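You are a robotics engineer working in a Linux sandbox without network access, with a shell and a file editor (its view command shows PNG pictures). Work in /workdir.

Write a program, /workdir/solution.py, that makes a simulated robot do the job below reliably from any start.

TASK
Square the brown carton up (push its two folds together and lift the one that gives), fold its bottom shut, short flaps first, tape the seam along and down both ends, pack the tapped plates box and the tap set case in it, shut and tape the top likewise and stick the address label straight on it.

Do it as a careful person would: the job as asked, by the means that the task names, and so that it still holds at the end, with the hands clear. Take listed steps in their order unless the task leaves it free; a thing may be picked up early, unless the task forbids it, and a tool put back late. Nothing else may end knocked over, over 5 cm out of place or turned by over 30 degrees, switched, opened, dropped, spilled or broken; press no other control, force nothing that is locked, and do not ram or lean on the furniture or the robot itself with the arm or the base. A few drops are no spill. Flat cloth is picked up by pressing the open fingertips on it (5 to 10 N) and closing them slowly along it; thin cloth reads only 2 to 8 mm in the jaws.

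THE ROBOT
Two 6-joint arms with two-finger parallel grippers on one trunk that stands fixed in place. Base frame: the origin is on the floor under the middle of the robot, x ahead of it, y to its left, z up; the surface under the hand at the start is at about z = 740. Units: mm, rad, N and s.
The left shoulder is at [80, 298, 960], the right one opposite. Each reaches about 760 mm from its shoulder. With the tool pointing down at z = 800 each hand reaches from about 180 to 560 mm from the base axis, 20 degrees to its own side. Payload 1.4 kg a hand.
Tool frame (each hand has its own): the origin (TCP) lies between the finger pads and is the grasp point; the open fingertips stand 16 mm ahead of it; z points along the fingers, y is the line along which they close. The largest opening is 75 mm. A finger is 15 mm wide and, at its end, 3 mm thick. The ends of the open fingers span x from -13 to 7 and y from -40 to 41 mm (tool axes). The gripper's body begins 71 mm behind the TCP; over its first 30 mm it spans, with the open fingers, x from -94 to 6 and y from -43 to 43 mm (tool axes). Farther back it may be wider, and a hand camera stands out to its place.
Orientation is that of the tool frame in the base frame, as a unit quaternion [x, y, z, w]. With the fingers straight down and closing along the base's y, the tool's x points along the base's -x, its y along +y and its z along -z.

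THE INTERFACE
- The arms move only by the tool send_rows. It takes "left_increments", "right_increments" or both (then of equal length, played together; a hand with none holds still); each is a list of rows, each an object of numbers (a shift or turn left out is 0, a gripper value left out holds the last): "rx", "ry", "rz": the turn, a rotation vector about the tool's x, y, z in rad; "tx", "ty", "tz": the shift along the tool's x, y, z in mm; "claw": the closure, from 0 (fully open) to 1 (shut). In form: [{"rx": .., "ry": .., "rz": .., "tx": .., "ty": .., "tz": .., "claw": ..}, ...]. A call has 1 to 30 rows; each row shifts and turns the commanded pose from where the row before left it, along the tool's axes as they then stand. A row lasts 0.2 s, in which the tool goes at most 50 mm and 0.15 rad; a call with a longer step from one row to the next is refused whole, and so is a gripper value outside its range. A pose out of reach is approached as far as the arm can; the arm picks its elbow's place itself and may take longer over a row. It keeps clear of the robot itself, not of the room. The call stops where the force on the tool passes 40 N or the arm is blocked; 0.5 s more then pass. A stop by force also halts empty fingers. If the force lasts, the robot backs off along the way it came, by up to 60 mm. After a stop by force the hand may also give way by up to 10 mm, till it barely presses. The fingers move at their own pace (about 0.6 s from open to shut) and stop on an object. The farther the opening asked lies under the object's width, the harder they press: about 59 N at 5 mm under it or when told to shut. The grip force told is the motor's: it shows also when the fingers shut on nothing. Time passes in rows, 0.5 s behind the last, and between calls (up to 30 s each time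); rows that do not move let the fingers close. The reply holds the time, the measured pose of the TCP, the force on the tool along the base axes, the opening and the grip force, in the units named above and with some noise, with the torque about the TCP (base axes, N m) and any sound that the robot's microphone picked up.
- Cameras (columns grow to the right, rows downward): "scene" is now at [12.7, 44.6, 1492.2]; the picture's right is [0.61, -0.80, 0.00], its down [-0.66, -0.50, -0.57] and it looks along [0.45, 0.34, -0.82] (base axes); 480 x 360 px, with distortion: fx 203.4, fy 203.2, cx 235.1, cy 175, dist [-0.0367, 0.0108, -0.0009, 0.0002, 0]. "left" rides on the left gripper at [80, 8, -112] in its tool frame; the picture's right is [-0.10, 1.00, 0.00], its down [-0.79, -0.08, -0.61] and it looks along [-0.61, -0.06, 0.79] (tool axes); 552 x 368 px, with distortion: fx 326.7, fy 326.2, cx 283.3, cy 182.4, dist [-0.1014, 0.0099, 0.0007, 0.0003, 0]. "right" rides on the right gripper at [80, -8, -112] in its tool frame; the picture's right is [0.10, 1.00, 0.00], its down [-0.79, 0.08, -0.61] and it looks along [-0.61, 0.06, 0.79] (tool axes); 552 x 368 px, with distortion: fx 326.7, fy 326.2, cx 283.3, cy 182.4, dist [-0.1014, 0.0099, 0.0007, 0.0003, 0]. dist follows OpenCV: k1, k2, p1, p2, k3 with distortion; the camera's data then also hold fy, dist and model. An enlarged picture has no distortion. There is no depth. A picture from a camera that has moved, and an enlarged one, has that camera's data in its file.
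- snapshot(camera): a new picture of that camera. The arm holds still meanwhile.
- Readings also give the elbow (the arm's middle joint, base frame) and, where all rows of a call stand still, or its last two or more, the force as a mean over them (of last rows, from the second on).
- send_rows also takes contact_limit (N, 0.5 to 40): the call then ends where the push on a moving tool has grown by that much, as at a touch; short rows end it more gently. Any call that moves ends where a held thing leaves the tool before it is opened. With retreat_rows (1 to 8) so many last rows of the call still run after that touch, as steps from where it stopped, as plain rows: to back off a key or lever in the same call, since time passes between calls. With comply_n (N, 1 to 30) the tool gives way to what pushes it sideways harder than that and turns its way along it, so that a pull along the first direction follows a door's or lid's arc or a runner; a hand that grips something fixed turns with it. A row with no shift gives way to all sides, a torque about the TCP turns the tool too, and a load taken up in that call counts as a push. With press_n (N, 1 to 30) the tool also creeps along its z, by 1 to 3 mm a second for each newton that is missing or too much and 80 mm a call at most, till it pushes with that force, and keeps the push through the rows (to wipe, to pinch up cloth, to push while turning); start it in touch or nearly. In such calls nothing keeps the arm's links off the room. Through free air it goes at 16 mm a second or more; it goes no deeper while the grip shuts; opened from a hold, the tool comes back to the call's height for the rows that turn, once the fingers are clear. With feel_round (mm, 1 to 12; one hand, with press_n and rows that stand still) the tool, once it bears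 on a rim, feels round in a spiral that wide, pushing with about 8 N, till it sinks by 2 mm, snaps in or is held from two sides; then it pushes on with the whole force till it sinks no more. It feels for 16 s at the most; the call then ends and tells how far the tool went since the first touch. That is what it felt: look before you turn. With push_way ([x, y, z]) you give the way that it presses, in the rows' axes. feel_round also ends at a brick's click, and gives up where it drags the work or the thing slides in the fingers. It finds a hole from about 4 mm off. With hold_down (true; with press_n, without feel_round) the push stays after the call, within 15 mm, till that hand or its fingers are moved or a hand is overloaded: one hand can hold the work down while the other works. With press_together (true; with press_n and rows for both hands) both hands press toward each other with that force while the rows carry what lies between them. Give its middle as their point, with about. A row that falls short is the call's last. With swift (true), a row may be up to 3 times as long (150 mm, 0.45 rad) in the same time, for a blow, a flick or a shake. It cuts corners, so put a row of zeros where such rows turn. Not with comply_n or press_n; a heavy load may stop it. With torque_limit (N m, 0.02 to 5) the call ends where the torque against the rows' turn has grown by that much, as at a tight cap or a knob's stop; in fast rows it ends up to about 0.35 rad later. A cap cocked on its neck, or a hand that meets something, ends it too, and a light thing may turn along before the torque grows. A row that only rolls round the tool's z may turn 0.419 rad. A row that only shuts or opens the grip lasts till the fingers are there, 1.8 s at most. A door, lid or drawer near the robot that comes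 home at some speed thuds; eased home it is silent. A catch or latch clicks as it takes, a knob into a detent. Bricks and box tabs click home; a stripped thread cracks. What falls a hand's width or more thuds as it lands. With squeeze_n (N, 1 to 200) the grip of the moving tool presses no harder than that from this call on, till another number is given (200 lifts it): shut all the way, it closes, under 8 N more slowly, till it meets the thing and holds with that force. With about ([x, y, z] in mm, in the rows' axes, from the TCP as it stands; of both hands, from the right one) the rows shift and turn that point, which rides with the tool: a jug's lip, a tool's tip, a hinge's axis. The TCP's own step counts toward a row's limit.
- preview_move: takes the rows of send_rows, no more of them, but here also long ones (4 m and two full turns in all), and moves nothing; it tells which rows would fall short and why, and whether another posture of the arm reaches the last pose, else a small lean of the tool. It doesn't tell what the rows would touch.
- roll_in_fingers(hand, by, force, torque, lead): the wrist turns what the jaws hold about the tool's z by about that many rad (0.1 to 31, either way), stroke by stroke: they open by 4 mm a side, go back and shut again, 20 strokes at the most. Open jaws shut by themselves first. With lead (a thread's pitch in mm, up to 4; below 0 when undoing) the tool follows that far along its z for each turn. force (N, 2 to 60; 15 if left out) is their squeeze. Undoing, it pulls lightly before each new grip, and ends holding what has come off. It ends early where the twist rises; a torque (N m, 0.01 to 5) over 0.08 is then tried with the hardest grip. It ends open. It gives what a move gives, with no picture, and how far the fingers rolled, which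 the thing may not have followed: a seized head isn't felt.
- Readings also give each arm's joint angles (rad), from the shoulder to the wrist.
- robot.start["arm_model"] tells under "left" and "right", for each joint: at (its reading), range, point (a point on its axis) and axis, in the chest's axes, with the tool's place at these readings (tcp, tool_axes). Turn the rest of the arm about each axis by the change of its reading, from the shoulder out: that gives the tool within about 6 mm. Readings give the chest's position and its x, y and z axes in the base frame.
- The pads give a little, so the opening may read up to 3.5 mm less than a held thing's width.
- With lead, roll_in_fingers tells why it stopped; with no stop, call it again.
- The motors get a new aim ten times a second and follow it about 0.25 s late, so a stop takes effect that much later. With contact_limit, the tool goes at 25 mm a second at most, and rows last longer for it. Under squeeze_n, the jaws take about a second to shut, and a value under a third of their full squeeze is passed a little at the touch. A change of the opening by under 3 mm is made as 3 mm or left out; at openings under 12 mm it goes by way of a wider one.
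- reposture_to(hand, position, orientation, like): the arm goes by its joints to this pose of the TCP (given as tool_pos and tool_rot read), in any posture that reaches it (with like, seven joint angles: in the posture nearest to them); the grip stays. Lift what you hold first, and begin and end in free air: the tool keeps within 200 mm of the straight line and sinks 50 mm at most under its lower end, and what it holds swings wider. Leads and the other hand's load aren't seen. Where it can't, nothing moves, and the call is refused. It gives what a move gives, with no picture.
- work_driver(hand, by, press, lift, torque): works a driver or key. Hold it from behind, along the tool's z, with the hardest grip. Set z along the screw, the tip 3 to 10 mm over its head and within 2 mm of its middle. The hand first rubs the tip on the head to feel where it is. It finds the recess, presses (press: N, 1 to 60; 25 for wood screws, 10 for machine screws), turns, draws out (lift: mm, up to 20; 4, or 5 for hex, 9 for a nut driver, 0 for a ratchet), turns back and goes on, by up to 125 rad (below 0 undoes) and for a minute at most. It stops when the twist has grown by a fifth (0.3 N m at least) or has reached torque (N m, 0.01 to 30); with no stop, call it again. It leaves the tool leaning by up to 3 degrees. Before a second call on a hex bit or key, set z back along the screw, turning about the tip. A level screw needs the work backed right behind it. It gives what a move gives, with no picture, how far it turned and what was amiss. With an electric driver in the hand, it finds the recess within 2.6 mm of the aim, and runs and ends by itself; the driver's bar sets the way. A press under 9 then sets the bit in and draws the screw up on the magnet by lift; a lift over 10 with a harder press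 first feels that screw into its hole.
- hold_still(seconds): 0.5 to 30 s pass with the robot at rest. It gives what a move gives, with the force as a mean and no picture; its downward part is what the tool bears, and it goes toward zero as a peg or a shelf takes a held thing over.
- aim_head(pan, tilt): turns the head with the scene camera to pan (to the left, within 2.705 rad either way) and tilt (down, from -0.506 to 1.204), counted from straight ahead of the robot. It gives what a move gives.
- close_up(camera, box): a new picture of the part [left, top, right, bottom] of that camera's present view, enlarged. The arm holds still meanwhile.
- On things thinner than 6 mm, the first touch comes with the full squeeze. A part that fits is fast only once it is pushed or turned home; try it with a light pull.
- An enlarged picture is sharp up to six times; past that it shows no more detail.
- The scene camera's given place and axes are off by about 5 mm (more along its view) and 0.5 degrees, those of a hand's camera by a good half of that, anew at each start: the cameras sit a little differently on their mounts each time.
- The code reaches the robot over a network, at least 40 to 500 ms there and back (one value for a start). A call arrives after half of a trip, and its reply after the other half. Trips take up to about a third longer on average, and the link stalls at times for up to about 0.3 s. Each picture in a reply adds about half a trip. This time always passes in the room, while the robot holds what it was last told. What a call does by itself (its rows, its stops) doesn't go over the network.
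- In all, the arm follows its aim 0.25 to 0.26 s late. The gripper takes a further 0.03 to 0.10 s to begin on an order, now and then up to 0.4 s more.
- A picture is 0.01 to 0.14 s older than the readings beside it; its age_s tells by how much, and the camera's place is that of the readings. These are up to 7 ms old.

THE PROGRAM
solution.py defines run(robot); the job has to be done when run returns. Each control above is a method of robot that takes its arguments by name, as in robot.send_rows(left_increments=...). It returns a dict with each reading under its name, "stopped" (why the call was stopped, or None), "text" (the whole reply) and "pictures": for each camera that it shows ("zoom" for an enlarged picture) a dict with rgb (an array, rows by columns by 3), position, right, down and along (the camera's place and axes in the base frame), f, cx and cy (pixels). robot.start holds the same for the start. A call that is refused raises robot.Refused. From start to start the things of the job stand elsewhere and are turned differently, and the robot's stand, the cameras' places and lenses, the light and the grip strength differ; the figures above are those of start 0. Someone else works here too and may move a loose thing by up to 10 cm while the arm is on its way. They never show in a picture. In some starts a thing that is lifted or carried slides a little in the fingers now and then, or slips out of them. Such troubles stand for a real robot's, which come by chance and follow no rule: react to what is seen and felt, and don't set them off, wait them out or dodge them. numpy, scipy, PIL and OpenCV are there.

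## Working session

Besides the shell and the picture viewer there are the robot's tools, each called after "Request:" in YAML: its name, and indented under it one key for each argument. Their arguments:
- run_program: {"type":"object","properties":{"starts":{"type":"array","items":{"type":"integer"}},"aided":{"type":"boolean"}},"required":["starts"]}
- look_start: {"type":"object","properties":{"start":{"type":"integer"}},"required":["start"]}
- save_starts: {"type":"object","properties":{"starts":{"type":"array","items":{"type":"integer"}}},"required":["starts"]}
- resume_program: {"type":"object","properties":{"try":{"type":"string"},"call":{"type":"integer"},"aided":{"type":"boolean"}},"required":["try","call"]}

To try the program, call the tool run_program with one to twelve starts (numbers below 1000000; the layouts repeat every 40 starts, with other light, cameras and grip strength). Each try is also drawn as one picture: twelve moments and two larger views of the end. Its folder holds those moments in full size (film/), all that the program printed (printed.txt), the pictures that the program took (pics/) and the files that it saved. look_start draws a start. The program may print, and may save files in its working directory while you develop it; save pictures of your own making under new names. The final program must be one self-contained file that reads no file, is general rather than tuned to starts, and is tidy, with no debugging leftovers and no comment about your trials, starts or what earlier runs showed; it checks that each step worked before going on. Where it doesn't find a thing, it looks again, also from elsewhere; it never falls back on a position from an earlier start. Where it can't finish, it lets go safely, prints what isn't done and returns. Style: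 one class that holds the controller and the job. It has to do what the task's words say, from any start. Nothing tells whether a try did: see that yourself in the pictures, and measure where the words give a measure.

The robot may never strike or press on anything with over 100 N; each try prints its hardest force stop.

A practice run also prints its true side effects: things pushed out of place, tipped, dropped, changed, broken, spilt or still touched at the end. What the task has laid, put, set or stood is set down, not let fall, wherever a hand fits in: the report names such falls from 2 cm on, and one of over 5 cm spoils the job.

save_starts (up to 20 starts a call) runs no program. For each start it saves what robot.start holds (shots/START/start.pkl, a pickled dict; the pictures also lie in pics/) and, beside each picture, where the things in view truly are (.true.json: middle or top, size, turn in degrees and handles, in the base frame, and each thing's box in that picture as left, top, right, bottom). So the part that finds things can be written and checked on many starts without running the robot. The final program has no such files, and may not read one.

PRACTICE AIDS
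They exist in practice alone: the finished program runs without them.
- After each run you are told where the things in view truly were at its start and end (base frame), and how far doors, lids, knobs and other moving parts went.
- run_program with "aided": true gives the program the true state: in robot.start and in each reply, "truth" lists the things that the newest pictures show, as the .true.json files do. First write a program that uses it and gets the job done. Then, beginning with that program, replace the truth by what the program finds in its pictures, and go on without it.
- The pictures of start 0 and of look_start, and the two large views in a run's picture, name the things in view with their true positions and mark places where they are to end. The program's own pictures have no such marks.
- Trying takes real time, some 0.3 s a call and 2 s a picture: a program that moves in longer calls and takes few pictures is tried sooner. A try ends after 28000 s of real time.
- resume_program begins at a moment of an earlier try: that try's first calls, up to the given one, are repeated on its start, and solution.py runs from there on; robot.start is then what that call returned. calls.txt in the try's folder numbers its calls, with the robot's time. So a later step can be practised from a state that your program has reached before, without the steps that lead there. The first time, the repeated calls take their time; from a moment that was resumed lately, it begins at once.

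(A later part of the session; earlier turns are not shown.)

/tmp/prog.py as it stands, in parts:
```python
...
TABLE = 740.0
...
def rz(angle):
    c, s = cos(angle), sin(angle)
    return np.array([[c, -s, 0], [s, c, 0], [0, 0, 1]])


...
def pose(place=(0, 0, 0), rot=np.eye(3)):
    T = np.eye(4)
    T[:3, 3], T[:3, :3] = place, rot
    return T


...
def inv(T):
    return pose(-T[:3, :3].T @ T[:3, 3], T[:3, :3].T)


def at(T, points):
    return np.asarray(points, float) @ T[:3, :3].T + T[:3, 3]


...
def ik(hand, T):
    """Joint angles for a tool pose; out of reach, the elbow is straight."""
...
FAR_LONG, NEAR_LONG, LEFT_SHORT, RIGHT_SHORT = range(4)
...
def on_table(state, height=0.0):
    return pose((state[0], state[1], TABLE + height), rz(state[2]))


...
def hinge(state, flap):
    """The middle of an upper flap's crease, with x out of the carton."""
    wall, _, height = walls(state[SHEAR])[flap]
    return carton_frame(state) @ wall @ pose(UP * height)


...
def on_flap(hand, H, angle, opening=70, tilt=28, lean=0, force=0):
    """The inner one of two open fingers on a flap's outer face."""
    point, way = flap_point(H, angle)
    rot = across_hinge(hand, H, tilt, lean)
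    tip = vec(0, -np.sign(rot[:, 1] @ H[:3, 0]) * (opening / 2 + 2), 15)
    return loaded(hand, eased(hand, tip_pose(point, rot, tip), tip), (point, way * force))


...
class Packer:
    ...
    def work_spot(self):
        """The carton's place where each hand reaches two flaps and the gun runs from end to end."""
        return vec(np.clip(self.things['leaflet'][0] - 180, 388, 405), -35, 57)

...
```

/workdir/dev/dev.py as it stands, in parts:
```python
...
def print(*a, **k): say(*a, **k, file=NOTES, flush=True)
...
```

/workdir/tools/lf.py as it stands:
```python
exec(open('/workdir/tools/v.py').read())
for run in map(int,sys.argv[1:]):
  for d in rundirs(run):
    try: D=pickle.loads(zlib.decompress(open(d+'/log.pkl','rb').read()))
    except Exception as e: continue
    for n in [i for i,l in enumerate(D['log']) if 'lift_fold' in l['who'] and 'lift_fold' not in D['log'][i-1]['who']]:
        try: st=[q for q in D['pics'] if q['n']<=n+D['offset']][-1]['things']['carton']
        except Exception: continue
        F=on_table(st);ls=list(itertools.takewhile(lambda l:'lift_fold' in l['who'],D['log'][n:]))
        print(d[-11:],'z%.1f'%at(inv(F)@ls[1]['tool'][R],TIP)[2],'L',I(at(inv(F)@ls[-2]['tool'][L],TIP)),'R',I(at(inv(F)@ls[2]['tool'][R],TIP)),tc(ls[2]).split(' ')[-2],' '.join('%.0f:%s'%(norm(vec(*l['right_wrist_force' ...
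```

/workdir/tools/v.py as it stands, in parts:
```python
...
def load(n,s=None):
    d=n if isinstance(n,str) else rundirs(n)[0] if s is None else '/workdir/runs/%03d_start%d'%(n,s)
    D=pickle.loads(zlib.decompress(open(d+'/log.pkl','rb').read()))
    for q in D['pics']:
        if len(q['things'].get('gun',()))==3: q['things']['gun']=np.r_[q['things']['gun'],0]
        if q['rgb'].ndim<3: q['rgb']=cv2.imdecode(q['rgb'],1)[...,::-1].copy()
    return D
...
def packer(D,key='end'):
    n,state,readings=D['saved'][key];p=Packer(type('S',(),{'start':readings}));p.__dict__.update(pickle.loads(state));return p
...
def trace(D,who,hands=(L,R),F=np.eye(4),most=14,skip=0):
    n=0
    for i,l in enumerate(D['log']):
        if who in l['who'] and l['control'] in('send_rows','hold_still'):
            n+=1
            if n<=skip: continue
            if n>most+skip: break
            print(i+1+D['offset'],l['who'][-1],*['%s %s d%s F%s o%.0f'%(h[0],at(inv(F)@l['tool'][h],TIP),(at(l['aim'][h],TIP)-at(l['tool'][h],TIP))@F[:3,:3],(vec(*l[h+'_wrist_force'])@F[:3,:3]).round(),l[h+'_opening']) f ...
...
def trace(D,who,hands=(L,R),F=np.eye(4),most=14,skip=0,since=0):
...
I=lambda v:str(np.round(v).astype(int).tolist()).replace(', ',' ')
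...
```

Request:
run_program:
  starts: [104,80,81,82,83,84,85,86,87,88,89,90]
  aided: true

```text
start 104: the program ran to its end; ended at 1427 s after 725 calls; force stops 0; side effects: none; picture: runs/096_start104/film.png
truly, at the start (base frame, mm): brown carton middle [426.0, 21.0, 742.0], turned -85.0 degrees; tapped plates box middle [397.0, 213.0, 762.0], turned -55.0 degrees; brown carton inside top [387.0, 18.0, 813.0], turned -85.0 degrees; tap set case middle [535.0, 334.0, 754.0], turned 124.0 degrees; address label middle [676.0, 302.0, 815.0], turned -67.0 degrees; brown carton front bottom flap middle [345.0, 14.0, 742.0], turned to 0.0 degrees (shut 90.0, open 0.0); brown carton back bottom flap middle [357.0, -125.0, 751.0], turned to 0.0 degrees (shut 90.0, open 0.0); brown carton left bottom flap middle [346.0, 44.0, 748.0], turned to 0.0 degrees (shut 90.0, open 0.0); brown carton back wall middle [438.0, -118.0, 751.0], turned to 178.0 degrees (shut 90.0, open 0.0); brown carton left wall middle [423.0, 51.0, 748.0], turned to 2.0 degrees (shut 90.0, open 0.0); brown carton left top flap middle [500.0, 58.0, 748.0], turned to 0.0 degrees (shut 90.0, open 0.0); brown carton front top flap middle [507.0, 28.0, 742.0], turned to 0.0 degrees (shut 90.0, open 0.0); brown carton back top flap middle [519.0, -111.0, 751.0], turned to 0.0 degrees (shut 90.0, open 0.0); thick washer middle [263.0, 501.0, 774.0], turned 0.0 degrees; label feeder middle [700.0, 313.0, 777.0], turned -67.0 degrees
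truly, at the end (base frame, mm): brown carton middle [463.0, 31.0, 787.0], turned -33.0 degrees; tapped plates box middle [394.0, -46.0, 769.0], turned -33.0 degrees; address label middle [445.0, -6.0, 835.0], turned -122.0 degrees
truly, parts that move: brown carton front bottom flap turns from 90 (shut) to 0 (open) degrees: 0 at the start, 0 to 90.5 on the way, 90 at the end; brown carton back bottom flap turns from 90 (shut) to 0 (open) degrees: 0 at the start, 0 to 90.4 on the way, 90 at the end; brown carton left bottom flap turns from 90 (shut) to 0 (open) degrees: 0 at the start, -1.4 to 99.7 on the way, 89.7 at the end; brown carton back wall turns from 90 (shut) to 0 (open) degrees: 178 at the start, 45 to 178 on the way, 92.7 at the end; brown carton left wall turns from 90 (shut) to 0 (open) degrees: 2 at the start, 2 to 135 on the way, 87.3 at the end; brown carton left top flap turns from 90 (shut) to 0 (open) degrees: 0 at the start, 0 to 96.6 on the way, 90 at the end; brown carton front top flap turns from 90 (shut) to 0 (open) degrees: 0 at the start, -0.8 to 90.4 on the way, 90.3 at the end; brown carton back top flap turns from 90 (shut) to 0 (open) degrees: 0 at the start, -2 to 90.4 on the way, 90.2 at the end
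DONE []

start 80: the program ran to its end; ended at 1480 s after 677 calls; force stops 0; side effects: none; picture: runs/096_start80/film.png
truly, at the start (base frame, mm): brown carton middle [467.0, 84.0, 742.0], turned -106.0 degrees; tapped plates box middle [304.0, 335.0, 762.0], turned 59.0 degrees; brown carton inside top [429.0, 95.0, 813.0], turned -106.0 degrees; tap set case middle [484.0, 260.0, 754.0], turned 171.0 degrees; address label middle [638.0, 216.0, 815.0], turned -59.0 degrees; brown carton back bottom flap middle [350.0, -28.0, 751.0], turned to 0.0 degrees (shut 90.0, open 0.0); brown carton right bottom flap middle [346.0, -58.0, 744.0], turned to -0.0 degrees (shut 90.0, open 0.0); brown carton back wall middle [429.0, -51.0, 751.0], turned to 178.0 degrees (shut 90.0, open 0.0); brown carton front bottom flap middle [389.0, 106.0, 742.0], turned to 0.0 degrees (shut 90.0, open 0.0); brown carton left bottom flap middle [401.0, 134.0, 748.0], turned to 0.0 degrees (shut 90.0, open 0.0); thick washer middle [213.0, 501.0, 774.0], turned 0.0 degrees; brown carton left wall middle [475.0, 113.0, 748.0], turned to 2.0 degrees (shut 90.0, open 0.0); brown carton back top flap middle [507.0, -73.0, 751.0], turned to 0.0 degrees (shut 90.0, open 0.0); knurled thumb nut middle [213.0, 558.0, 773.0], turned 0.0 degrees; brown carton front top flap middle [545.0, 61.0, 742.0], turned to 0.0 degrees (shut 90.0, open 0.0); brown carton left top flap middle [550.0, 92.0, 748.0], turned to 0.0 degrees (shut 90.0, open 0.0)
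truly, at the end (base frame, mm): brown carton middle [453.0, 20.0, 787.0], turned -35.0 degrees; tapped plates box middle [379.0, -52.0, 769.0], turned -34.0 degrees; address label middle [426.0, -21.0, 835.0], turned -125.0 degrees
truly, parts that move: brown carton back bottom flap turns from 90 (shut) to 0 (open) degrees: 0 at the start, 0 to 90.4 on the way, 90 at the end; brown carton right bottom flap turns from 90 (shut) to 0 (open) degrees: -0 at the start, -0.2 to 155.3 on the way, 89.7 at the end; brown carton back wall turns from 90 (shut) to 0 (open) degrees: 178 at the start, 45 to 178 on the way, 92 at the end; brown carton front bottom flap turns from 90 (shut) to 0 (open) degrees: 0 at the start, 0 to 90.4 on the way, 90 at the end; brown carton left bottom flap turns from 90 (shut) to 0 (open) degrees: 0 at the start, -2.3 to 101 on the way, 89.7 at the end; brown carton left wall turns from 90 (shut) to 0 (open) degrees: 2 at the start, 2 to 135 on the way, 88 at the end; brown carton back top flap turns from 90 (shut) to 0 (open) degrees: 0 at the start, 0 to 90.4 on the way, 90.2 at the end; brown carton front top flap turns from 90 (shut) to 0 (open) degrees: 0 at the start, 0 to 90.4 on the way, 90.3 at the end
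DONE ['10#451 stopped in row 12 (left hand): the held thing']

start 81: the program ran to its end; ended at 1385 s after 695 calls; force stops 1, the hardest at 40 N; side effects: none; picture: runs/096_start81/film.png
truly, at the start (base frame, mm): brown carton middle [423.0, -47.0, 742.0], turned -80.0 degrees; tapped plates box middle [333.0, 189.0, 762.0], turned -58.0 degrees; brown carton inside top [384.0, -54.0, 813.0], turned -80.0 degrees; tap set case middle [476.0, 280.0, 754.0], turned -118.0 degrees; address label middle [607.0, 229.0, 815.0], turned -92.0 degrees; brown carton left bottom flap middle [342.0, -31.0, 748.0], turned to 0.0 degrees (shut 90.0, open 0.0); brown carton front bottom flap middle [343.0, -61.0, 742.0], turned to 0.0 degrees (shut 90.0, open 0.0); brown carton back bottom flap middle [366.0, -199.0, 751.0], turned to 0.0 degrees (shut 90.0, open 0.0); brown carton left wall middle [418.0, -18.0, 748.0], turned to 2.0 degrees (shut 90.0, open 0.0); brown carton back wall middle [446.0, -185.0, 751.0], turned to 178.0 degrees (shut 90.0, open 0.0); brown carton left top flap middle [495.0, -5.0, 748.0], turned to 0.0 degrees (shut 90.0, open 0.0); brown carton front top flap middle [503.0, -34.0, 742.0], turned to 0.0 degrees (shut 90.0, open 0.0); brown carton back top flap middle [527.0, -172.0, 751.0], turned to 0.0 degrees (shut 90.0, open 0.0); label feeder middle [633.0, 227.0, 777.0], turned -92.0 degrees; red tape gun middle [431.0, -356.0, 769.0], turned 13.0 degrees; leaflet middle [695.0, -73.0, 873.0], turned -91.0 degrees
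truly, at the end (base frame, mm): brown carton middle [446.0, 22.0, 787.0], turned -33.0 degrees; tapped plates box middle [372.0, -51.0, 769.0], turned -32.0 degrees; address label middle [422.0, -16.0, 835.0], turned -123.0 degrees
truly, parts that move: brown carton left bottom flap turns from 90 (shut) to 0 (open) degrees: 0 at the start, -1.5 to 97.2 on the way, 89.7 at the end; brown carton front bottom flap turns from 90 (shut) to 0 (open) degrees: 0 at the start, 0 to 90.4 on the way, 90 at the end; brown carton back bottom flap turns from 90 (shut) to 0 (open) degrees: 0 at the start, 0 to 90.4 on the way, 90 at the end; brown carton left wall turns from 90 (shut) to 0 (open) degrees: 2 at the start, 2 to 135 on the way, 89 at the end; brown carton back wall turns from 90 (shut) to 0 (open) degrees: 178 at the start, 45 to 178 on the way, 91 at the end; brown carton left top flap turns from 90 (shut) to 0 (open) degrees: 0 at the start, 0 to 98.7 on the way, 90 at the end; brown carton front top flap turns from 90 (shut) to 0 (open) degrees: 0 at the start, -0.5 to 90.4 on the way, 90.3 at the end; brown carton back top flap turns from 90 (shut) to 0 (open) degrees: 0 at the start, -1.9 to 90.4 on the way, 90.3 at the end
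DONE ['2#198 stopped in row 7 (left hand): the force on th']

start 82: the program ran to its end; ended at 1484 s after 723 calls; force stops 0; side effects: none; picture: runs/096_start82/film.png
truly, at the start (base frame, mm): brown carton middle [378.0, -17.0, 742.0], turned -93.0 degrees; tapped plates box middle [326.0, 169.0, 762.0], turned -92.0 degrees; brown carton inside top [339.0, -15.0, 813.0], turned -93.0 degrees; tap set case middle [423.0, 305.0, 754.0], turned -127.0 degrees; address label middle [584.0, 254.0, 815.0], turned -79.0 degrees; brown carton front bottom flap middle [297.0, -13.0, 742.0], turned to 0.0 degrees (shut 90.0, open 0.0); brown carton back bottom flap middle [289.0, -152.0, 751.0], turned to 0.0 degrees (shut 90.0, open 0.0); brown carton left bottom flap middle [302.0, 17.0, 748.0], turned to 0.0 degrees (shut 90.0, open 0.0); brown carton back wall middle [371.0, -157.0, 751.0], turned to 178.0 degrees (shut 90.0, open 0.0); brown carton left wall middle [380.0, 13.0, 748.0], turned to 2.0 degrees (shut 90.0, open 0.0); brown carton front top flap middle [459.0, -21.0, 742.0], turned to 0.0 degrees (shut 90.0, open 0.0); brown carton left top flap middle [457.0, 9.0, 748.0], turned to 0.0 degrees (shut 90.0, open 0.0); brown carton back top flap middle [452.0, -161.0, 751.0], turned to 0.0 degrees (shut 90.0, open 0.0); label feeder middle [610.0, 259.0, 777.0], turned -79.0 degrees; red tape gun middle [451.0, -382.0, 769.0], turned 12.0 degrees; thick washer middle [103.0, 501.0, 774.0], turned 0.0 degrees
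truly, at the end (base frame, mm): brown carton middle [452.0, 20.0, 787.0], turned -36.0 degrees; tapped plates box middle [373.0, -52.0, 769.0], turned -35.0 degrees; address label middle [426.0, -18.0, 835.0], turned -125.0 degrees
truly, parts that move: brown carton front bottom flap turns from 90 (shut) to 0 (open) degrees: 0 at the start, 0 to 90.3 on the way, 90 at the end; brown carton back bottom flap turns from 90 (shut) to 0 (open) degrees: 0 at the start, 0 to 90.4 on the way, 90 at the end; brown carton left bottom flap turns from 90 (shut) to 0 (open) degrees: 0 at the start, -1.8 to 100.5 on the way, 89.6 at the end; brown carton back wall turns from 90 (shut) to 0 (open) degrees: 178 at the start, 45 to 178 on the way, 92.7 at the end; brown carton left wall turns from 90 (shut) to 0 (open) degrees: 2 at the start, 2 to 135 on the way, 87.3 at the end; brown carton front top flap turns from 90 (shut) to 0 (open) degrees: 0 at the start, -1.2 to 90.4 on the way, 90.3 at the end; brown carton left top flap turns from 90 (shut) to 0 (open) degrees: 0 at the start, -1 to 97.2 on the way, 90 at the end; brown carton back top flap turns from 90 (shut) to 0 (open) degrees: 0 at the start, -1.3 to 90.3 on the way, 90.2 at the end
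DONE ['12#529 a flap does not go down']

start 83: the program ran to its end; ended at 1366 s after 639 calls; force stops 0; side effects: none; picture: runs/096_start83/film.png
truly, at the start (base frame, mm): brown carton middle [389.0, -120.0, 742.0], turned -83.0 degrees; tapped plates box middle [368.0, 230.0, 762.0], turned 86.0 degrees; brown carton inside top [349.0, -125.0, 813.0], turned -83.0 degrees; tap set case middle [467.0, 98.0, 754.0], turned -8.0 degrees; address label middle [495.0, 268.0, 815.0], turned -94.0 degrees; brown carton front bottom flap middle [308.0, -130.0, 742.0], turned to 0.0 degrees (shut 90.0, open 0.0); brown carton left bottom flap middle [308.0, -100.0, 748.0], turned to 0.0 degrees (shut 90.0, open 0.0); brown carton left wall middle [385.0, -90.0, 748.0], turned to 2.0 degrees (shut 90.0, open 0.0); brown carton back wall middle [406.0, -259.0, 751.0], turned to 178.0 degrees (shut 90.0, open 0.0); brown carton back bottom flap middle [325.0, -269.0, 751.0], turned to 0.0 degrees (shut 90.0, open 0.0); brown carton front top flap middle [469.0, -110.0, 742.0], turned to 0.0 degrees (shut 90.0, open 0.0); brown carton left top flap middle [462.0, -81.0, 748.0], turned to 0.0 degrees (shut 90.0, open 0.0); brown carton back top flap middle [486.0, -249.0, 751.0], turned to 0.0 degrees (shut 90.0, open 0.0); red tape gun middle [488.0, -427.0, 769.0], turned 9.0 degrees; label feeder middle [521.0, 266.0, 777.0], turned -94.0 degrees; leaflet middle [687.0, -67.0, 873.0], turned -90.0 degrees
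truly, at the end (base frame, mm): brown carton middle [443.0, 20.0, 787.0], turned -36.0 degrees; tapped plates box middle [367.0, -50.0, 769.0], turned 146.0 degrees; address label middle [418.0, -18.0, 835.0], turned -125.0 degrees
truly, parts that move: brown carton front bottom flap turns from 90 (shut) to 0 (open) degrees: 0 at the start, 0 to 90.4 on the way, 90 at the end; brown carton left bottom flap turns from 90 (shut) to 0 (open) degrees: 0 at the start, -1.1 to 100.4 on the way, 89.7 at the end; brown carton left wall turns from 90 (shut) to 0 (open) degrees: 2 at the start, 2 to 135 on the way, 88 at the end; brown carton back wall turns from 90 (shut) to 0 (open) degrees: 178 at the start, 45 to 178 on the way, 92 at the end; brown carton back bottom flap turns from 90 (shut) to 0 (open) degrees: 0 at the start, 0 to 90.4 on the way, 90 at the end; brown carton front top flap turns from 90 (shut) to 0 (open) degrees: 0 at the start, -0.8 to 90.4 on the way, 90.3 at the end; brown carton left top flap turns from 90 (shut) to 0 (open) degrees: 0 at the start, 0 to 98.4 on the way, 90 at the end; brown carton back top flap turns from 90 (shut) to 0 (open) degrees: 0 at the start, -0.8 to 90.4 on the way, 90.3 at the end
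DONE []

start 84: the program ran to its end; ended at 1668 s after 752 calls; force stops 0; side effects: none; picture: runs/096_start84/film.png
truly, at the start (base frame, mm): brown carton middle [361.0, 48.0, 742.0], turned -57.0 degrees; tapped plates box middle [264.0, 300.0, 762.0], turned 23.0 degrees; brown carton inside top [327.0, 27.0, 813.0], turned -57.0 degrees; tap set case middle [441.0, 233.0, 754.0], turned 19.0 degrees; address label middle [570.0, 259.0, 815.0], turned -96.0 degrees; brown carton left bottom flap middle [279.0, 32.0, 748.0], turned to 0.0 degrees (shut 90.0, open 0.0); brown carton front bottom flap middle [292.0, 5.0, 742.0], turned to 0.0 degrees (shut 90.0, open 0.0); brown carton back bottom flap middle [367.0, -113.0, 751.0], turned to 0.0 degrees (shut 90.0, open 0.0); brown carton left wall middle [344.0, 74.0, 748.0], turned to 2.0 degrees (shut 90.0, open 0.0); brown carton back wall middle [436.0, -70.0, 751.0], turned to 178.0 degrees (shut 90.0, open 0.0); brown carton left top flap middle [410.0, 115.0, 748.0], turned to 0.0 degrees (shut 90.0, open 0.0); brown carton front top flap middle [429.0, 92.0, 742.0], turned to 0.0 degrees (shut 90.0, open 0.0); brown carton back top flap middle [504.0, -26.0, 751.0], turned to 0.0 degrees (shut 90.0, open 0.0); label feeder middle [596.0, 256.0, 777.0], turned -96.0 degrees; knurled thumb nut middle [103.0, 558.0, 773.0], turned 0.0 degrees; jig parts board middle [133.0, 615.0, 759.0], turned 0.0 degrees
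truly, at the end (base frame, mm): brown carton middle [443.0, 15.0, 787.0], turned -36.0 degrees; tapped plates box middle [365.0, -55.0, 769.0], turned -38.0 degrees; address label middle [416.0, -22.0, 835.0], turned -126.0 degrees
truly, parts that move: brown carton left bottom flap turns from 90 (shut) to 0 (open) degrees: 0 at the start, -2.2 to 101.2 on the way, 89.7 at the end; brown carton front bottom flap turns from 90 (shut) to 0 (open) degrees: 0 at the start, 0 to 90.4 on the way, 90 at the end; brown carton back bottom flap turns from 90 (shut) to 0 (open) degrees: 0 at the start, 0 to 90.4 on the way, 90 at the end; brown carton left wall turns from 90 (shut) to 0 (open) degrees: 2 at the start, 2 to 135 on the way, 87.4 at the end; brown carton back wall turns from 90 (shut) to 0 (open) degrees: 178 at the start, 45 to 178 on the way, 92.6 at the end; brown carton left top flap turns from 90 (shut) to 0 (open) degrees: 0 at the start, -0.7 to 97.9 on the way, 90 at the end; brown carton front top flap turns from 90 (shut) to 0 (open) degrees: 0 at the start, -0.3 to 90.4 on the way, 90.3 at the end; brown carton back top flap turns from 90 (shut) to 0 (open) degrees: 0 at the start, -0.5 to 90.4 on the way, 90.3 at the end
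DONE ['2#165 stopped in row 4 (left hand): the held thing ', '10#504 stopped in row 1 (left hand): the held thing ', '10#526 stopped in row 5 (left hand): the held thing ']

start 85: the program ran to its end; ended at 1435 s after 686 calls; force stops 0; side effects: none; picture: runs/096_start85/film.png
truly, at the start (base frame, mm): brown carton middle [443.0, -65.0, 742.0], turned -84.0 degrees; tapped plates box middle [319.0, 178.0, 762.0], turned 157.0 degrees; brown carton inside top [404.0, -69.0, 813.0], turned -84.0 degrees; tap set case middle [498.0, 132.0, 754.0], turned 133.0 degrees; address label middle [625.0, 240.0, 815.0], turned -73.0 degrees; brown carton left bottom flap middle [363.0, -44.0, 748.0], turned to 0.0 degrees (shut 90.0, open 0.0); brown carton front bottom flap middle [363.0, -74.0, 742.0], turned to 0.0 degrees (shut 90.0, open 0.0); brown carton back bottom flap middle [378.0, -213.0, 751.0], turned to 0.0 degrees (shut 90.0, open 0.0); brown carton left wall middle [440.0, -35.0, 748.0], turned to 2.0 degrees (shut 90.0, open 0.0); brown carton back wall middle [459.0, -204.0, 751.0], turned to 178.0 degrees (shut 90.0, open 0.0); brown carton left top flap middle [517.0, -26.0, 748.0], turned to 0.0 degrees (shut 90.0, open 0.0); brown carton front top flap middle [524.0, -56.0, 742.0], turned to 0.0 degrees (shut 90.0, open 0.0); brown carton back top flap middle [540.0, -195.0, 751.0], turned to 0.0 degrees (shut 90.0, open 0.0); thick washer middle [213.0, 451.0, 774.0], turned 0.0 degrees; label feeder middle [650.0, 247.0, 777.0], turned -73.0 degrees; red tape gun middle [478.0, -390.0, 769.0], turned 6.0 degrees
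truly, at the end (base frame, mm): brown carton middle [452.0, 16.0, 787.0], turned -36.0 degrees; tapped plates box middle [377.0, -56.0, 769.0], turned 145.0 degrees; address label middle [427.0, -22.0, 835.0], turned -125.0 degrees
truly, parts that move: brown carton left bottom flap turns from 90 (shut) to 0 (open) degrees: 0 at the start, -1.1 to 100.3 on the way, 89.7 at the end; brown carton front bottom flap turns from 90 (shut) to 0 (open) degrees: 0 at the start, 0 to 90.4 on the way, 90 at the end; brown carton back bottom flap turns from 90 (shut) to 0 (open) degrees: 0 at the start, 0 to 90.4 on the way, 90 at the end; brown carton left wall turns from 90 (shut) to 0 (open) degrees: 2 at the start, 2 to 135 on the way, 87.3 at the end; brown carton back wall turns from 90 (shut) to 0 (open) degrees: 178 at the start, 45 to 178 on the way, 92.7 at the end; brown carton left top flap turns from 90 (shut) to 0 (open) degrees: 0 at the start, -0.4 to 96.3 on the way, 90 at the end; brown carton front top flap turns from 90 (shut) to 0 (open) degrees: 0 at the start, -1.8 to 90.4 on the way, 90.3 at the end; brown carton back top flap turns from 90 (shut) to 0 (open) degrees: 0 at the start, -2.1 to 90.3 on the way, 90.2 at the end
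DONE []

start 86: the program ran to its end; ended at 1505 s after 664 calls; force stops 0; side effects: none; picture: runs/096_start86/film.png
truly, at the start (base frame, mm): brown carton middle [438.0, -6.0, 742.0], turned -116.0 degrees; tapped plates box middle [354.0, 160.0, 762.0], turned 7.0 degrees; brown carton inside top [402.0, 11.0, 813.0], turned -116.0 degrees; tap set case middle [444.0, 295.0, 754.0], turned 121.0 degrees; address label middle [560.0, 257.0, 815.0], turned -104.0 degrees; brown carton back bottom flap middle [303.0, -97.0, 751.0], turned to 0.0 degrees (shut 90.0, open 0.0); thick washer middle [163.0, 501.0, 774.0], turned 0.0 degrees; knurled thumb nut middle [163.0, 558.0, 773.0], turned 0.0 degrees; brown carton back wall middle [377.0, -132.0, 751.0], turned to 178.0 degrees (shut 90.0, open 0.0); brown carton front bottom flap middle [364.0, 29.0, 742.0], turned to 0.0 degrees (shut 90.0, open 0.0); brown carton left bottom flap middle [381.0, 55.0, 748.0], turned to 0.0 degrees (shut 90.0, open 0.0); drill bush middle [163.0, 615.0, 759.0], turned 0.0 degrees; brown carton left wall middle [451.0, 21.0, 748.0], turned to 2.0 degrees (shut 90.0, open 0.0); jig parts board middle [133.0, 615.0, 759.0], turned 0.0 degrees; brown carton back top flap middle [450.0, -168.0, 751.0], turned to 0.0 degrees (shut 90.0, open 0.0); brown carton front top flap middle [511.0, -42.0, 742.0], turned to 0.0 degrees (shut 90.0, open 0.0)
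truly, at the end (base frame, mm): brown carton middle [448.0, 13.0, 787.0], turned -36.0 degrees; tapped plates box middle [368.0, -55.0, 769.0], turned -37.0 degrees; address label middle [421.0, -27.0, 835.0], turned -125.0 degrees
truly, parts that move: brown carton back bottom flap turns from 90 (shut) to 0 (open) degrees: 0 at the start, 0 to 90.4 on the way, 90 at the end; brown carton back wall turns from 90 (shut) to 0 (open) degrees: 178 at the start, 45 to 178 on the way, 90.7 at the end; brown carton front bottom flap turns from 90 (shut) to 0 (open) degrees: 0 at the start, 0 to 90.4 on the way, 90 at the end; brown carton left bottom flap turns from 90 (shut) to 0 (open) degrees: 0 at the start, -1.5 to 101.7 on the way, 89.7 at the end; brown carton left wall turns from 90 (shut) to 0 (open) degrees: 2 at the start, 2 to 135 on the way, 89.3 at the end; brown carton back top flap turns from 90 (shut) to 0 (open) degrees: 0 at the start, -0.7 to 90.4 on the way, 90.3 at the end; brown carton front top flap turns from 90 (shut) to 0 (open) degrees: 0 at the start, -1.8 to 90.4 on the way, 90.3 at the end; brown carton left top flap turns from 90 (shut) to 0 (open) degrees: 0 at the start, -0.3 to 98.3 on the way, 90 at the end
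DONE ['2#149 stopped in row 15 (left hand): the held thing']

start 87: the program ran to its end; ended at 1262 s after 669 calls; force stops 0; side effects: none; picture: runs/096_start87/film.png
truly, at the start (base frame, mm): brown carton middle [401.0, -74.0, 742.0], turned -66.0 degrees; tapped plates box middle [383.0, 287.0, 762.0], turned -43.0 degrees; brown carton inside top [365.0, -91.0, 813.0], turned -66.0 degrees; tap set case middle [411.0, 140.0, 754.0], turned 93.0 degrees; address label middle [622.0, 166.0, 815.0], turned -92.0 degrees; brown carton left bottom flap middle [318.0, -79.0, 748.0], turned to 0.0 degrees (shut 90.0, open 0.0); brown carton front bottom flap middle [327.0, -108.0, 742.0], turned to 0.0 degrees (shut 90.0, open 0.0); brown carton left wall middle [389.0, -47.0, 748.0], turned to 2.0 degrees (shut 90.0, open 0.0); brown carton back bottom flap middle [384.0, -235.0, 751.0], turned to 0.0 degrees (shut 90.0, open 0.0); brown carton back wall middle [459.0, -202.0, 751.0], turned to 178.0 degrees (shut 90.0, open 0.0); brown carton left top flap middle [459.0, -15.0, 748.0], turned to 0.0 degrees (shut 90.0, open 0.0); brown carton front top flap middle [475.0, -41.0, 742.0], turned to 0.0 degrees (shut 90.0, open 0.0); brown carton back top flap middle [533.0, -169.0, 751.0], turned to 0.0 degrees (shut 90.0, open 0.0); thick washer middle [213.0, 451.0, 774.0], turned 0.0 degrees; label feeder middle [648.0, 165.0, 777.0], turned -92.0 degrees; leaflet middle [719.0, -126.0, 873.0], turned -92.0 degrees
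truly, at the end (base frame, mm): brown carton middle [446.0, 27.0, 787.0], turned -33.0 degrees; tapped plates box middle [371.0, -48.0, 769.0], turned -33.0 degrees; address label middle [422.0, -11.0, 835.0], turned -123.0 degrees
truly, parts that move: brown carton left bottom flap turns from 90 (shut) to 0 (open) degrees: 0 at the start, -0.6 to 100.8 on the way, 89.7 at the end; brown carton front bottom flap turns from 90 (shut) to 0 (open) degrees: 0 at the start, 0 to 90.4 on the way, 90 at the end; brown carton left wall turns from 90 (shut) to 0 (open) degrees: 2 at the start, 2 to 135 on the way, 88.2 at the end; brown carton back bottom flap turns from 90 (shut) to 0 (open) degrees: 0 at the start, 0 to 90.4 on the way, 90 at the end; brown carton back wall turns from 90 (shut) to 0 (open) degrees: 178 at the start, 45 to 178 on the way, 91.8 at the end; brown carton left top flap turns from 90 (shut) to 0 (open) degrees: 0 at the start, -0.2 to 98.1 on the way, 90 at the end; brown carton front top flap turns from 90 (shut) to 0 (open) degrees: 0 at the start, -0.9 to 90.4 on the way, 90.3 at the end; brown carton back top flap turns from 90 (shut) to 0 (open) degrees: 0 at the start, -1.9 to 90.4 on the way, 90.2 at the end
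DONE ['2#145 stopped in row 1 (left hand): the held thing ']

start 88: the program ran to its end; ended at 1349 s after 658 calls; force stops 0; side effects: none; picture: runs/096_start88/film.png
truly, at the start (base frame, mm): brown carton middle [465.0, -12.0, 742.0], turned -78.0 degrees; tapped plates box middle [410.0, 183.0, 762.0], turned -92.0 degrees; brown carton inside top [426.0, -20.0, 813.0], turned -78.0 degrees; tap set case middle [519.0, 269.0, 754.0], turned 76.0 degrees; address label middle [623.0, 200.0, 815.0], turned -76.0 degrees; brown carton front bottom flap middle [385.0, -29.0, 742.0], turned to 0.0 degrees (shut 90.0, open 0.0); brown carton left bottom flap middle [383.0, 1.0, 748.0], turned to 0.0 degrees (shut 90.0, open 0.0); brown carton back bottom flap middle [414.0, -166.0, 751.0], turned to 0.0 degrees (shut 90.0, open 0.0); brown carton left wall middle [459.0, 17.0, 748.0], turned to 2.0 degrees (shut 90.0, open 0.0); brown carton back wall middle [494.0, -149.0, 751.0], turned to 178.0 degrees (shut 90.0, open 0.0); brown carton left top flap middle [534.0, 33.0, 748.0], turned to 0.0 degrees (shut 90.0, open 0.0); brown carton front top flap middle [544.0, 5.0, 742.0], turned to 0.0 degrees (shut 90.0, open 0.0); brown carton back top flap middle [573.0, -132.0, 751.0], turned to 0.0 degrees (shut 90.0, open 0.0); label feeder middle [648.0, 206.0, 777.0], turned -76.0 degrees; jig parts board middle [183.0, 565.0, 759.0], turned 0.0 degrees
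truly, at the end (base frame, mm): brown carton middle [456.0, 20.0, 787.0], turned -37.0 degrees; tapped plates box middle [379.0, -51.0, 769.0], turned -34.0 degrees; address label middle [429.0, -19.0, 835.0], turned -127.0 degrees
truly, parts that move: brown carton front bottom flap turns from 90 (shut) to 0 (open) degrees: 0 at the start, 0 to 90.4 on the way, 90 at the end; brown carton left bottom flap turns from 90 (shut) to 0 (open) degrees: 0 at the start, -2.6 to 101.6 on the way, 89.7 at the end; brown carton back bottom flap turns from 90 (shut) to 0 (open) degrees: 0 at the start, 0 to 90.4 on the way, 90 at the end; brown carton left wall turns from 90 (shut) to 0 (open) degrees: 2 at the start, 2 to 135 on the way, 87.6 at the end; brown carton back wall turns from 90 (shut) to 0 (open) degrees: 178 at the start, 45 to 178 on the way, 92.4 at the end; brown carton left top flap turns from 90 (shut) to 0 (open) degrees: 0 at the start, -0.5 to 98 on the way, 90 at the end; brown carton front top flap turns from 90 (shut) to 0 (open) degrees: 0 at the start, -0.9 to 90.4 on the way, 90.3 at the end; brown carton back top flap turns from 90 (shut) to 0 (open) degrees: 0 at the start, -3.3 to 90.4 on the way, 90.3 at the end
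DONE []

start 89: the program ran to its end; ended at 1453 s after 703 calls; force stops 0; side effects: none; picture: runs/096_start89/film.png
truly, at the start (base frame, mm): brown carton middle [415.0, -1.0, 742.0], turned -78.0 degrees; tapped plates box middle [340.0, 169.0, 762.0], turned -154.0 degrees; brown carton inside top [376.0, -9.0, 813.0], turned -78.0 degrees; tap set case middle [483.0, 289.0, 754.0], turned 62.0 degrees; address label middle [600.0, 253.0, 815.0], turned -74.0 degrees; brown carton left bottom flap middle [333.0, 12.0, 748.0], turned to 0.0 degrees (shut 90.0, open 0.0); brown carton front bottom flap middle [335.0, -18.0, 742.0], turned to 0.0 degrees (shut 90.0, open 0.0); brown carton back bottom flap middle [365.0, -155.0, 751.0], turned to 0.0 degrees (shut 90.0, open 0.0); brown carton left wall middle [408.0, 29.0, 748.0], turned to 2.0 degrees (shut 90.0, open 0.0); brown carton back wall middle [445.0, -137.0, 751.0], turned to 178.0 degrees (shut 90.0, open 0.0); brown carton left top flap middle [484.0, 45.0, 748.0], turned to 0.0 degrees (shut 90.0, open 0.0); brown carton front top flap middle [494.0, 17.0, 742.0], turned to 0.0 degrees (shut 90.0, open 0.0); brown carton back top flap middle [524.0, -120.0, 751.0], turned to 0.0 degrees (shut 90.0, open 0.0); label feeder middle [625.0, 261.0, 777.0], turned -74.0 degrees; red tape gun middle [441.0, -380.0, 769.0], turned 8.0 degrees; leaflet middle [685.0, -57.0, 873.0], turned -92.0 degrees
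truly, at the end (base frame, mm): brown carton middle [441.0, 22.0, 787.0], turned -36.0 degrees; tapped plates box middle [363.0, -50.0, 769.0], turned 141.0 degrees; address label middle [414.0, -18.0, 835.0], turned -126.0 degrees
truly, parts that move: brown carton left bottom flap turns from 90 (shut) to 0 (open) degrees: 0 at the start, -0.5 to 100.1 on the way, 89.7 at the end; brown carton front bottom flap turns from 90 (shut) to 0 (open) degrees: 0 at the start, 0 to 90.4 on the way, 90 at the end; brown carton back bottom flap turns from 90 (shut) to 0 (open) degrees: 0 at the start, 0 to 90.4 on the way, 90 at the end; brown carton left wall turns from 90 (shut) to 0 (open) degrees: 2 at the start, 2 to 135 on the way, 88 at the end; brown carton back wall turns from 90 (shut) to 0 (open) degrees: 178 at the start, 45 to 178 on the way, 92 at the end; brown carton left top flap turns from 90 (shut) to 0 (open) degrees: 0 at the start, -0.7 to 98.5 on the way, 90 at the end; brown carton front top flap turns from 90 (shut) to 0 (open) degrees: 0 at the start, -0.8 to 90.4 on the way, 90.3 at the end; brown carton back top flap turns from 90 (shut) to 0 (open) degrees: 0 at the start, -2.9 to 90.4 on the way, 90.2 at the end
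DONE []

start 90: the program ran to its end; ended at 1420 s after 690 calls; force stops 0; side effects: none; picture: runs/096_start90/film.png
truly, at the start (base frame, mm): brown carton middle [462.0, -60.0, 742.0], turned -90.0 degrees; tapped plates box middle [397.0, 123.0, 762.0], turned -177.0 degrees; brown carton inside top [422.0, -60.0, 813.0], turned -90.0 degrees; tap set case middle [545.0, 78.0, 754.0], turned 6.0 degrees; address label middle [622.0, 190.0, 815.0], turned -90.0 degrees; brown carton front bottom flap middle [381.0, -60.0, 742.0], turned to 0.0 degrees (shut 90.0, open 0.0); brown carton left bottom flap middle [385.0, -30.0, 748.0], turned to 0.0 degrees (shut 90.0, open 0.0); brown carton back bottom flap middle [381.0, -200.0, 751.0], turned to 0.0 degrees (shut 90.0, open 0.0); brown carton left wall middle [462.0, -30.0, 748.0], turned to 2.0 degrees (shut 90.0, open 0.0); brown carton back wall middle [462.0, -200.0, 751.0], turned to 178.0 degrees (shut 90.0, open 0.0); brown carton left top flap middle [539.0, -30.0, 748.0], turned to 0.0 degrees (shut 90.0, open 0.0); brown carton front top flap middle [543.0, -60.0, 742.0], turned to 0.0 degrees (shut 90.0, open 0.0); brown carton back top flap middle [543.0, -200.0, 751.0], turned to 0.0 degrees (shut 90.0, open 0.0); label feeder middle [648.0, 190.0, 777.0], turned -90.0 degrees; red tape gun middle [501.0, -426.0, 769.0], turned 10.0 degrees; leaflet middle [741.0, -130.0, 873.0], turned -90.0 degrees
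truly, at the end (base frame, mm): brown carton middle [446.0, 21.0, 787.0], turned -35.0 degrees; tapped plates box middle [371.0, -53.0, 769.0], turned 143.0 degrees; address label middle [424.0, -17.0, 835.0], turned -124.0 degrees
truly, parts that move: brown carton front bottom flap turns from 90 (shut) to 0 (open) degrees: 0 at the start, 0 to 90.4 on the way, 90 at the end; brown carton left bottom flap turns from 90 (shut) to 0 (open) degrees: 0 at the start, -1.7 to 102.6 on the way, 89.7 at the end; brown carton back bottom flap turns from 90 (shut) to 0 (open) degrees: 0 at the start, 0 to 90.4 on the way, 90 at the end; brown carton left wall turns from 90 (shut) to 0 (open) degrees: 2 at the start, 2 to 135 on the way, 87.3 at the end; brown carton back wall turns from 90 (shut) to 0 (open) degrees: 178 at the start, 45 to 178 on the way, 92.7 at the end; brown carton left top flap turns from 90 (shut) to 0 (open) degrees: 0 at the start, 0 to 96.3 on the way, 90 at the end; brown carton front top flap turns from 90 (shut) to 0 (open) degrees: 0 at the start, -0.2 to 90.4 on the way, 90.3 at the end; brown carton back top flap turns from 90 (shut) to 0 (open) degrees: 0 at the start, -1.5 to 90.4 on the way, 90.2 at the end
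DONE []
```

```bash
cd /workdir; cp -r prog dev/prog_096; python3 tools/cr.py 96 | cut -c10-; python3 tools/lf.py 96 | cut -c10-; cat > /tmp/a.py <<'E'
exec(open('/workdir/tools/v.py').read())
D=load(96,82)
F=pose((405,-35,TABLE),rz(57))
trace(D,'crease_short',F=F,most=14,since=518)
print(packer(D,11).things['carton'])
for k in (522,529):
  for t in D['log'][k-1]['truth']:
    if 'tap' in t['name'] or 'right top' in t['name']: print(k,t['name'],I(at(inv(F),t['centre'])),t.get('yaw'),t.get('tilt'),t.get('now'))
E
python3 /tmp/a.py
```

```text
80 51@0 51@9 50@18 51@38 52@61 52@72 (45@111) | o28
80 52@1 51@13 51@34 52@56 52@72 (47@110) | o27
81 51@0 51@7 51@15 53@34 53@55 52@70 (46@108) | o28
81 52@1 53@9 55@26 55@49 54@69 (48@106) | o27
82 58@-1 57@6 56@15 57@30 56@50 54@67 (48@110) | o28
82 60@-2 58@8 58@23 58@39 57@56 55@65 51@64 45@60 46@62 46@62 46@63 46@62 46@62 47@62
82 53@2 56@24 53@44 52@68 (48@110) | o28
83 53@0 52@8 52@21 53@44 52@66 51@72 (47@109) | o28
83 53@1 54@12 54@32 54@55 52@69 (46@104) | o28
84 53@-1 53@9 53@27 52@49 52@72 (47@111) | o28
84 51@-1 51@11 52@30 55@54 54@71 (49@109) | o28
85 52@0 54@6 52@14 54@32 54@53 53@67 (47@108) | o28
85 55@-1 55@10 55@26 56@43 55@59 55@69 (48@105) | o28
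86 57@-1 55@7 53@18 53@34 54@54 53@71 (47@107) | o27
86 51@0 52@11 53@30 53@51 53@70 (48@108) | o28
87 51@0 51@8 51@19 53@43 53@66 52@72 (47@111) | o28
87 51@1 51@11 51@32 52@56 52@73 (48@112) | o28
88 55@-1 54@9 55@26 54@51 54@73 (48@110) | o28
88 52@1 53@13 52@33 54@56 53@71 (47@105) | o28
89 47@0 52@8 50@17 52@36 52@60 52@71 (47@112) | o27
89 54@-1 54@10 54@26 54@48 53@69 (46@105) | o28
90 55@0 54@11 52@24 52@45 53@66 52@69 (46@110) | o27
90 54@0 52@11 53@23 54@41 54@61 54@71 (46@109) | o27
04 56@-4 55@3 52@18 51@30 52@50 53@69 53@71 (49@111) | o28
04 55@-1 52@10 51@28 52@45 53@59 53@66 51@66 47@67 47@70 45@69 45@68 44@69 44@69 44@72 (45@111) | o28
80 z6.7 L [-3 176 3] R [-10 -139 134] t22 3:2 7:2 9:5.5 5:31.3 2:27.6 1:27.6 
81 z4.2 L [-4 175 2] R [-8 -141 132] t21 5:2 7:2.4 9:8.7 4:41.2 2:28.3 1:28.3 
82 z4.5 L [-2 175 2] R [-9 -142 131] t21 5:2 9:2.9 9:12.1 4:42.9 2:28.6 1:28.6 
83 z6.0 L [-1 180 2] R [-9 -136 138] t22 2:2 6:2 7:2.8 9:12.7 5:39.3 2:26.7 1:26.7 
84 z4.4 L [4 176 3] R [-10 -142 131] t22 5:2 9:2 12:2 12:2 16:2 19:2 21:2 24:2 2:2 1:2 
84 z4.1 L [-4 175 3] R [-9 -141 132] t22 6:2 7:2 13:2 14:2 17:2 6:34.7 1:28.5 1:28.5 
85 z6.0 L [-4 176 3] R [-9 -139 133] t21 4:2 8:2.2 9:10.5 4:38.1 1:28.4 1:28.4 
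86 z3.7 L [-5 175 3] R [-10 -141 131] t21 6:2 8:2.1 9:12.9 3:42 1:28.5 1:28.5 
87 z5.4 L [-4 176 3] R [-10 -140 133] t22 3:2 8:2.3 10:8 5:37.2 1:28.1 1:28.1 
88 z5.9 L [-4 177 2] R [-9 -139 134] t22 4:2 7:2 9:5.1 5:33 1:27.6 1:27.6 
89 z5.2 L [-3 175 3] R [-10 -141 131] t21 4:2 9:2.4 10:14.8 3:42.5 1:28.5 2:28.5 
90 z6.0 L [-5 174 3] R [-9 -140 136] t22 4:2 8:2.7 10:10.2 5:36.9 1:28.2 1:28.2 
04 z7.5 L [-3 175 4] R [-9 -140 137] t22 4:2 7:2 9:7.7 5:38 0:28 1:28 
518 move l[3 100 112] d[-3 2 3] F[2 0 1] o3 r[7 -118 131] d[-2 -2 9] F[0 -5 3] o73 [412.5 -34.  787. ] y56.0 t90 w[87.3]
519 move l[3 100 112] d[-3 2 3] F[1 0 1] o3 r[7 -104 120] d[-4 1 11] F[-1 -4 4] o73 [412.5 -34.  787. ] y56.0 t90 w[87.3]
520 move l[3 99 112] d[-3 3 3] F[1 0 0] o3 r[6 -94 107] d[-3 3 14] F[2 -3 3] o74 [412.5 -34.  787. ] y56.0 t90 w[87.3]
521 move l[3 99 112] d[-3 3 3] F[1 1 -1] o3 r[5 -91 99] d[-2 4 8] F[-1 -1 4] o74 [412.5 -34.  787. ] y56.0 t90 w[87.3]
522 move l[3 99 112] d[-3 3 3] F[1 0 -2] o3 r[6 -95 98] d[-3 3 -1] F[-2 2 3] o74 [412.5 -34.  787. ] y56.0 t90 w[87.3]
523 move l[3 99 112] d[-3 3 3] F[1 -1 -2] o3 r[8 -102 99] d[-4 2 -5] F[1 0 5] o74 [412.5 -34.  787. ] y56.0 t90 w[87.3]
524 move l[3 99 112] d[-3 3 3] F[0 0 0] o3 r[9 -101 98] d[0 -5 -2] F[1 0 3] o74 [412.5 -34.  787. ] y56.0 t90 w[87.3]
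525 move l[3 99 112] d[-3 3 3] F[1 1 0] o3 r[8 -101 98] d[0 -4 -2] F[-1 1 4] o74 [412.5 -34.  787. ] y56.0 t90 w[87.3]
526 move l[3 99 112] d[-3 3 3] F[0 1 0] o3 r[8 -101 98] d[-1 -3 -1] F[0 1 3] o74 [412.5 -34.  787. ] y56.0 t90 w[87.3]
527 move l[3 99 112] d[-3 3 3] F[2 -1 0] o3 r[9 -101 98] d[-1 -2 -2] F[-1 0 3] o74 [412.5 -34.  787. ] y56.0 t90 w[87.3]
528 move l[3 99 112] d[-3 3 3] F[0 0 0] o3 r[9 -101 99] d[-2 -2 -2] F[0 0 2] o74 [412.5 -34.  787. ] y56.0 t90 w[87.3]
529 move l[3 99 112] d[-3 3 3] F[0 0 0] o3 r[8 -100 98] d[-2 -1 -2] F[2 -1 3] o74 [412.5 -34.  787. ] y56.0 t90 w[87.3]
540 travel l[3 101 183] d[358 303 70] F[1 1 0] o60 r[-458 -126 253] d[0 -1 0] F[0 -1 2] o74 [412.5 -34.  787. ] y56.0 t90 w[87.3]
542 move l[2 103 115] d[-2 -1 69] F[0 0 0] o60 r[-458 -126 253] d[0 -1 0] F[1 -1 0] o74 [412.5 -34.  787. ] y56.0 t90 w[87.3]
[412.5 -34.4  57.2   0.    1.2   0.    0.    0.    0.   90.   90.   90.   90. ]
522 tapped plates box [-27 21 29] -34.0 4 None
522 tap set case [39 28 21] 148.0 0 None
522 brown carton right top flap [2 -74 101] None None 70.9
529 tapped plates box [-27 21 29] -34.0 4 None
529 tap set case [39 28 21] 148.0 0 None
529 brown carton right top flap [3 -74 101] None None 70.2
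```

```bash
cd /workdir; cat > /tmp/a.py <<'E'
exec(open('/workdir/tools/v.py').read())
D=load(96,82)
p=packer(D,11)
st=np.r_[p.work_spot(),0,0,p.things['carton'][5:]];H=hinge(st,RIGHT_SHORT);print(st)
for k in range(516,527):
    l=D['log'][k-1];n=D['log'][k];T=l['tool'][R];A=n['aim'][R]
    f=lambda T:min((at(inv(H)@T,(0,s*39,15)) for s in(1,-1)),key=lambda p:p[0])
    print(k,l['who'][-4:-1],I(f(T)),I(f(A)),np.round(ik(R,T),2).tolist(),np.round(ik(R,A)-ik(R,T),3).tolist())
T=on_flap(R,H,75,74,16.5,24);print(I(f(T)),np.round(ik(R,T),2).tolist())
D=load(96,81)
st=[q for q in D['pics'] if q['n']<198][-1]['things']['carton'];print(st)
trace(D,'square',F=on_table(st),most=5,since=192)
print(D['log'][197]['who'],D['log'][197]['stopped'])
E
python3 /tmp/a.py
```

```text
[405. -35.  57.   0.   0.   0.   0.   0.   0.  90.  90.  90.  90.]
516 ['crease_short', 'fold', 'push_on'] [5 7 58] [-2 5 60] [0.33, 0.78, 1.06, 0.97, 0.28, -0.61] [0.004, -0.031, 0.047, -0.018, 0.009, 0.009]
517 ['crease_short', 'fold', 'push_on'] [-6 7 56] [-20 5 58] [0.32, 0.84, 0.99, 1.04, 0.37, -0.6] [0.005, -0.02, 0.039, 0.003, 0.034, 0.018]
518 ['crease_short', 'fold', 'push_on'] [-21 7 52] [-36 4 54] [0.31, 0.9, 0.93, 1.12, 0.47, -0.58] [0.006, -0.021, 0.048, 0.006, 0.039, 0.014]
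519 ['crease_short', 'fold', 'push_on'] [-35 7 43] [-48 3 45] [0.31, 0.9, 0.98, 1.1, 0.52, -0.57] [0.007, -0.021, 0.044, 0.001, 0.026, 0.017]
520 ['crease_short', 'fold', 'push_on'] [-45 6 30] [-52 3 29] [0.33, 0.87, 1.1, 1.01, 0.51, -0.55] [0.006, -0.021, 0.04, -0.013, -0.001, 0.013]
521 ['crease_short', 'fold', 'push_on'] [-48 5 21] [-47 3 18] [0.34, 0.85, 1.15, 0.96, 0.49, -0.54] [0.003, -0.02, 0.04, -0.032, -0.021, -0.002]
522 ['crease_short', 'fold', 'push_on'] [-44 6 19] [-40 4 14] [0.34, 0.86, 1.13, 0.96, 0.48, -0.55] [0.001, -0.028, 0.056, -0.057, -0.03, -0.008]
523 ['crease_short', 'fold', 'push_on'] [-38 8 20] [-34 8 16] [0.34, 0.85, 1.14, 0.94, 0.46, -0.55] [0.002, -0.023, 0.048, -0.055, -0.023, -0.007]
524 ['crease_short', 'fold', 'push_on'] [-39 8 19] [-35 8 16] [0.34, 0.85, 1.14, 0.94, 0.47, -0.56] [0.001, -0.022, 0.046, -0.051, -0.021, -0.002]
525 ['crease_short', 'fold', 'push_on'] [-39 8 19] [-36 7 16] [0.34, 0.85, 1.14, 0.94, 0.47, -0.55] [0.0, -0.022, 0.047, -0.049, -0.018, 0.0]
526 ['crease_short', 'fold', 'push_on'] [-39 8 18] [-37 7 16] [0.34, 0.86, 1.14, 0.94, 0.47, -0.55] [0.002, -0.025, 0.046, -0.045, -0.021, 0.003]
[-46 0 14] [0.34, 0.84, 1.2, 0.93, 0.47, -0.55]
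[387.6 -18.8  14.2  90.   86.5   0.    0.    0.    0.    0.    0.    0.    0. ]
195 travel l[-6 191 31] d[9 331 222] F[0 0 2] o0 r[-237 -425 252] d[0 1 1] F[1 0 0] o0 [389.  -18.  746.5] y15.0 t0 w[2.]
196 travel l[-6 191 31] d[-4 1 1] F[0 1 1] o0 r[-11 -195 30] d[-226 -229 223] F[-1 1 1] o0 [389.  -18.  746.5] y15.0 t0 w[2.]
198 move l[-7 174 6] d[-3 18 26] F[0 -1 2] o0 r[-9 -189 1] d[-1 -3 29] F[0 -1 3] o0 [389.  -18.  746.5] y15.0 t0 w[2.]
214 travel l[-1 182 41] d[3 340 212] F[0 0 0] o0 r[-237 -424 254] d[0 0 0] F[-1 0 0] o8 [389.  -18.  746.5] y15.0 t0 w[2.]
215 travel l[-1 182 41] d[1 1 -1] F[-1 0 -1] o0 r[-1 -182 40] d[-236 -242 214] F[-2 -1 0] o0 [389.  -18.  746.5] y15.0 t0 w[2.]
['attempt', 'works', 'logged', 'square', 'move'] stopped in row 7 (left hand): the force on the tool passed its limit at 40 N (the readings are from after the stop); the commanded pose is now the measured one
```

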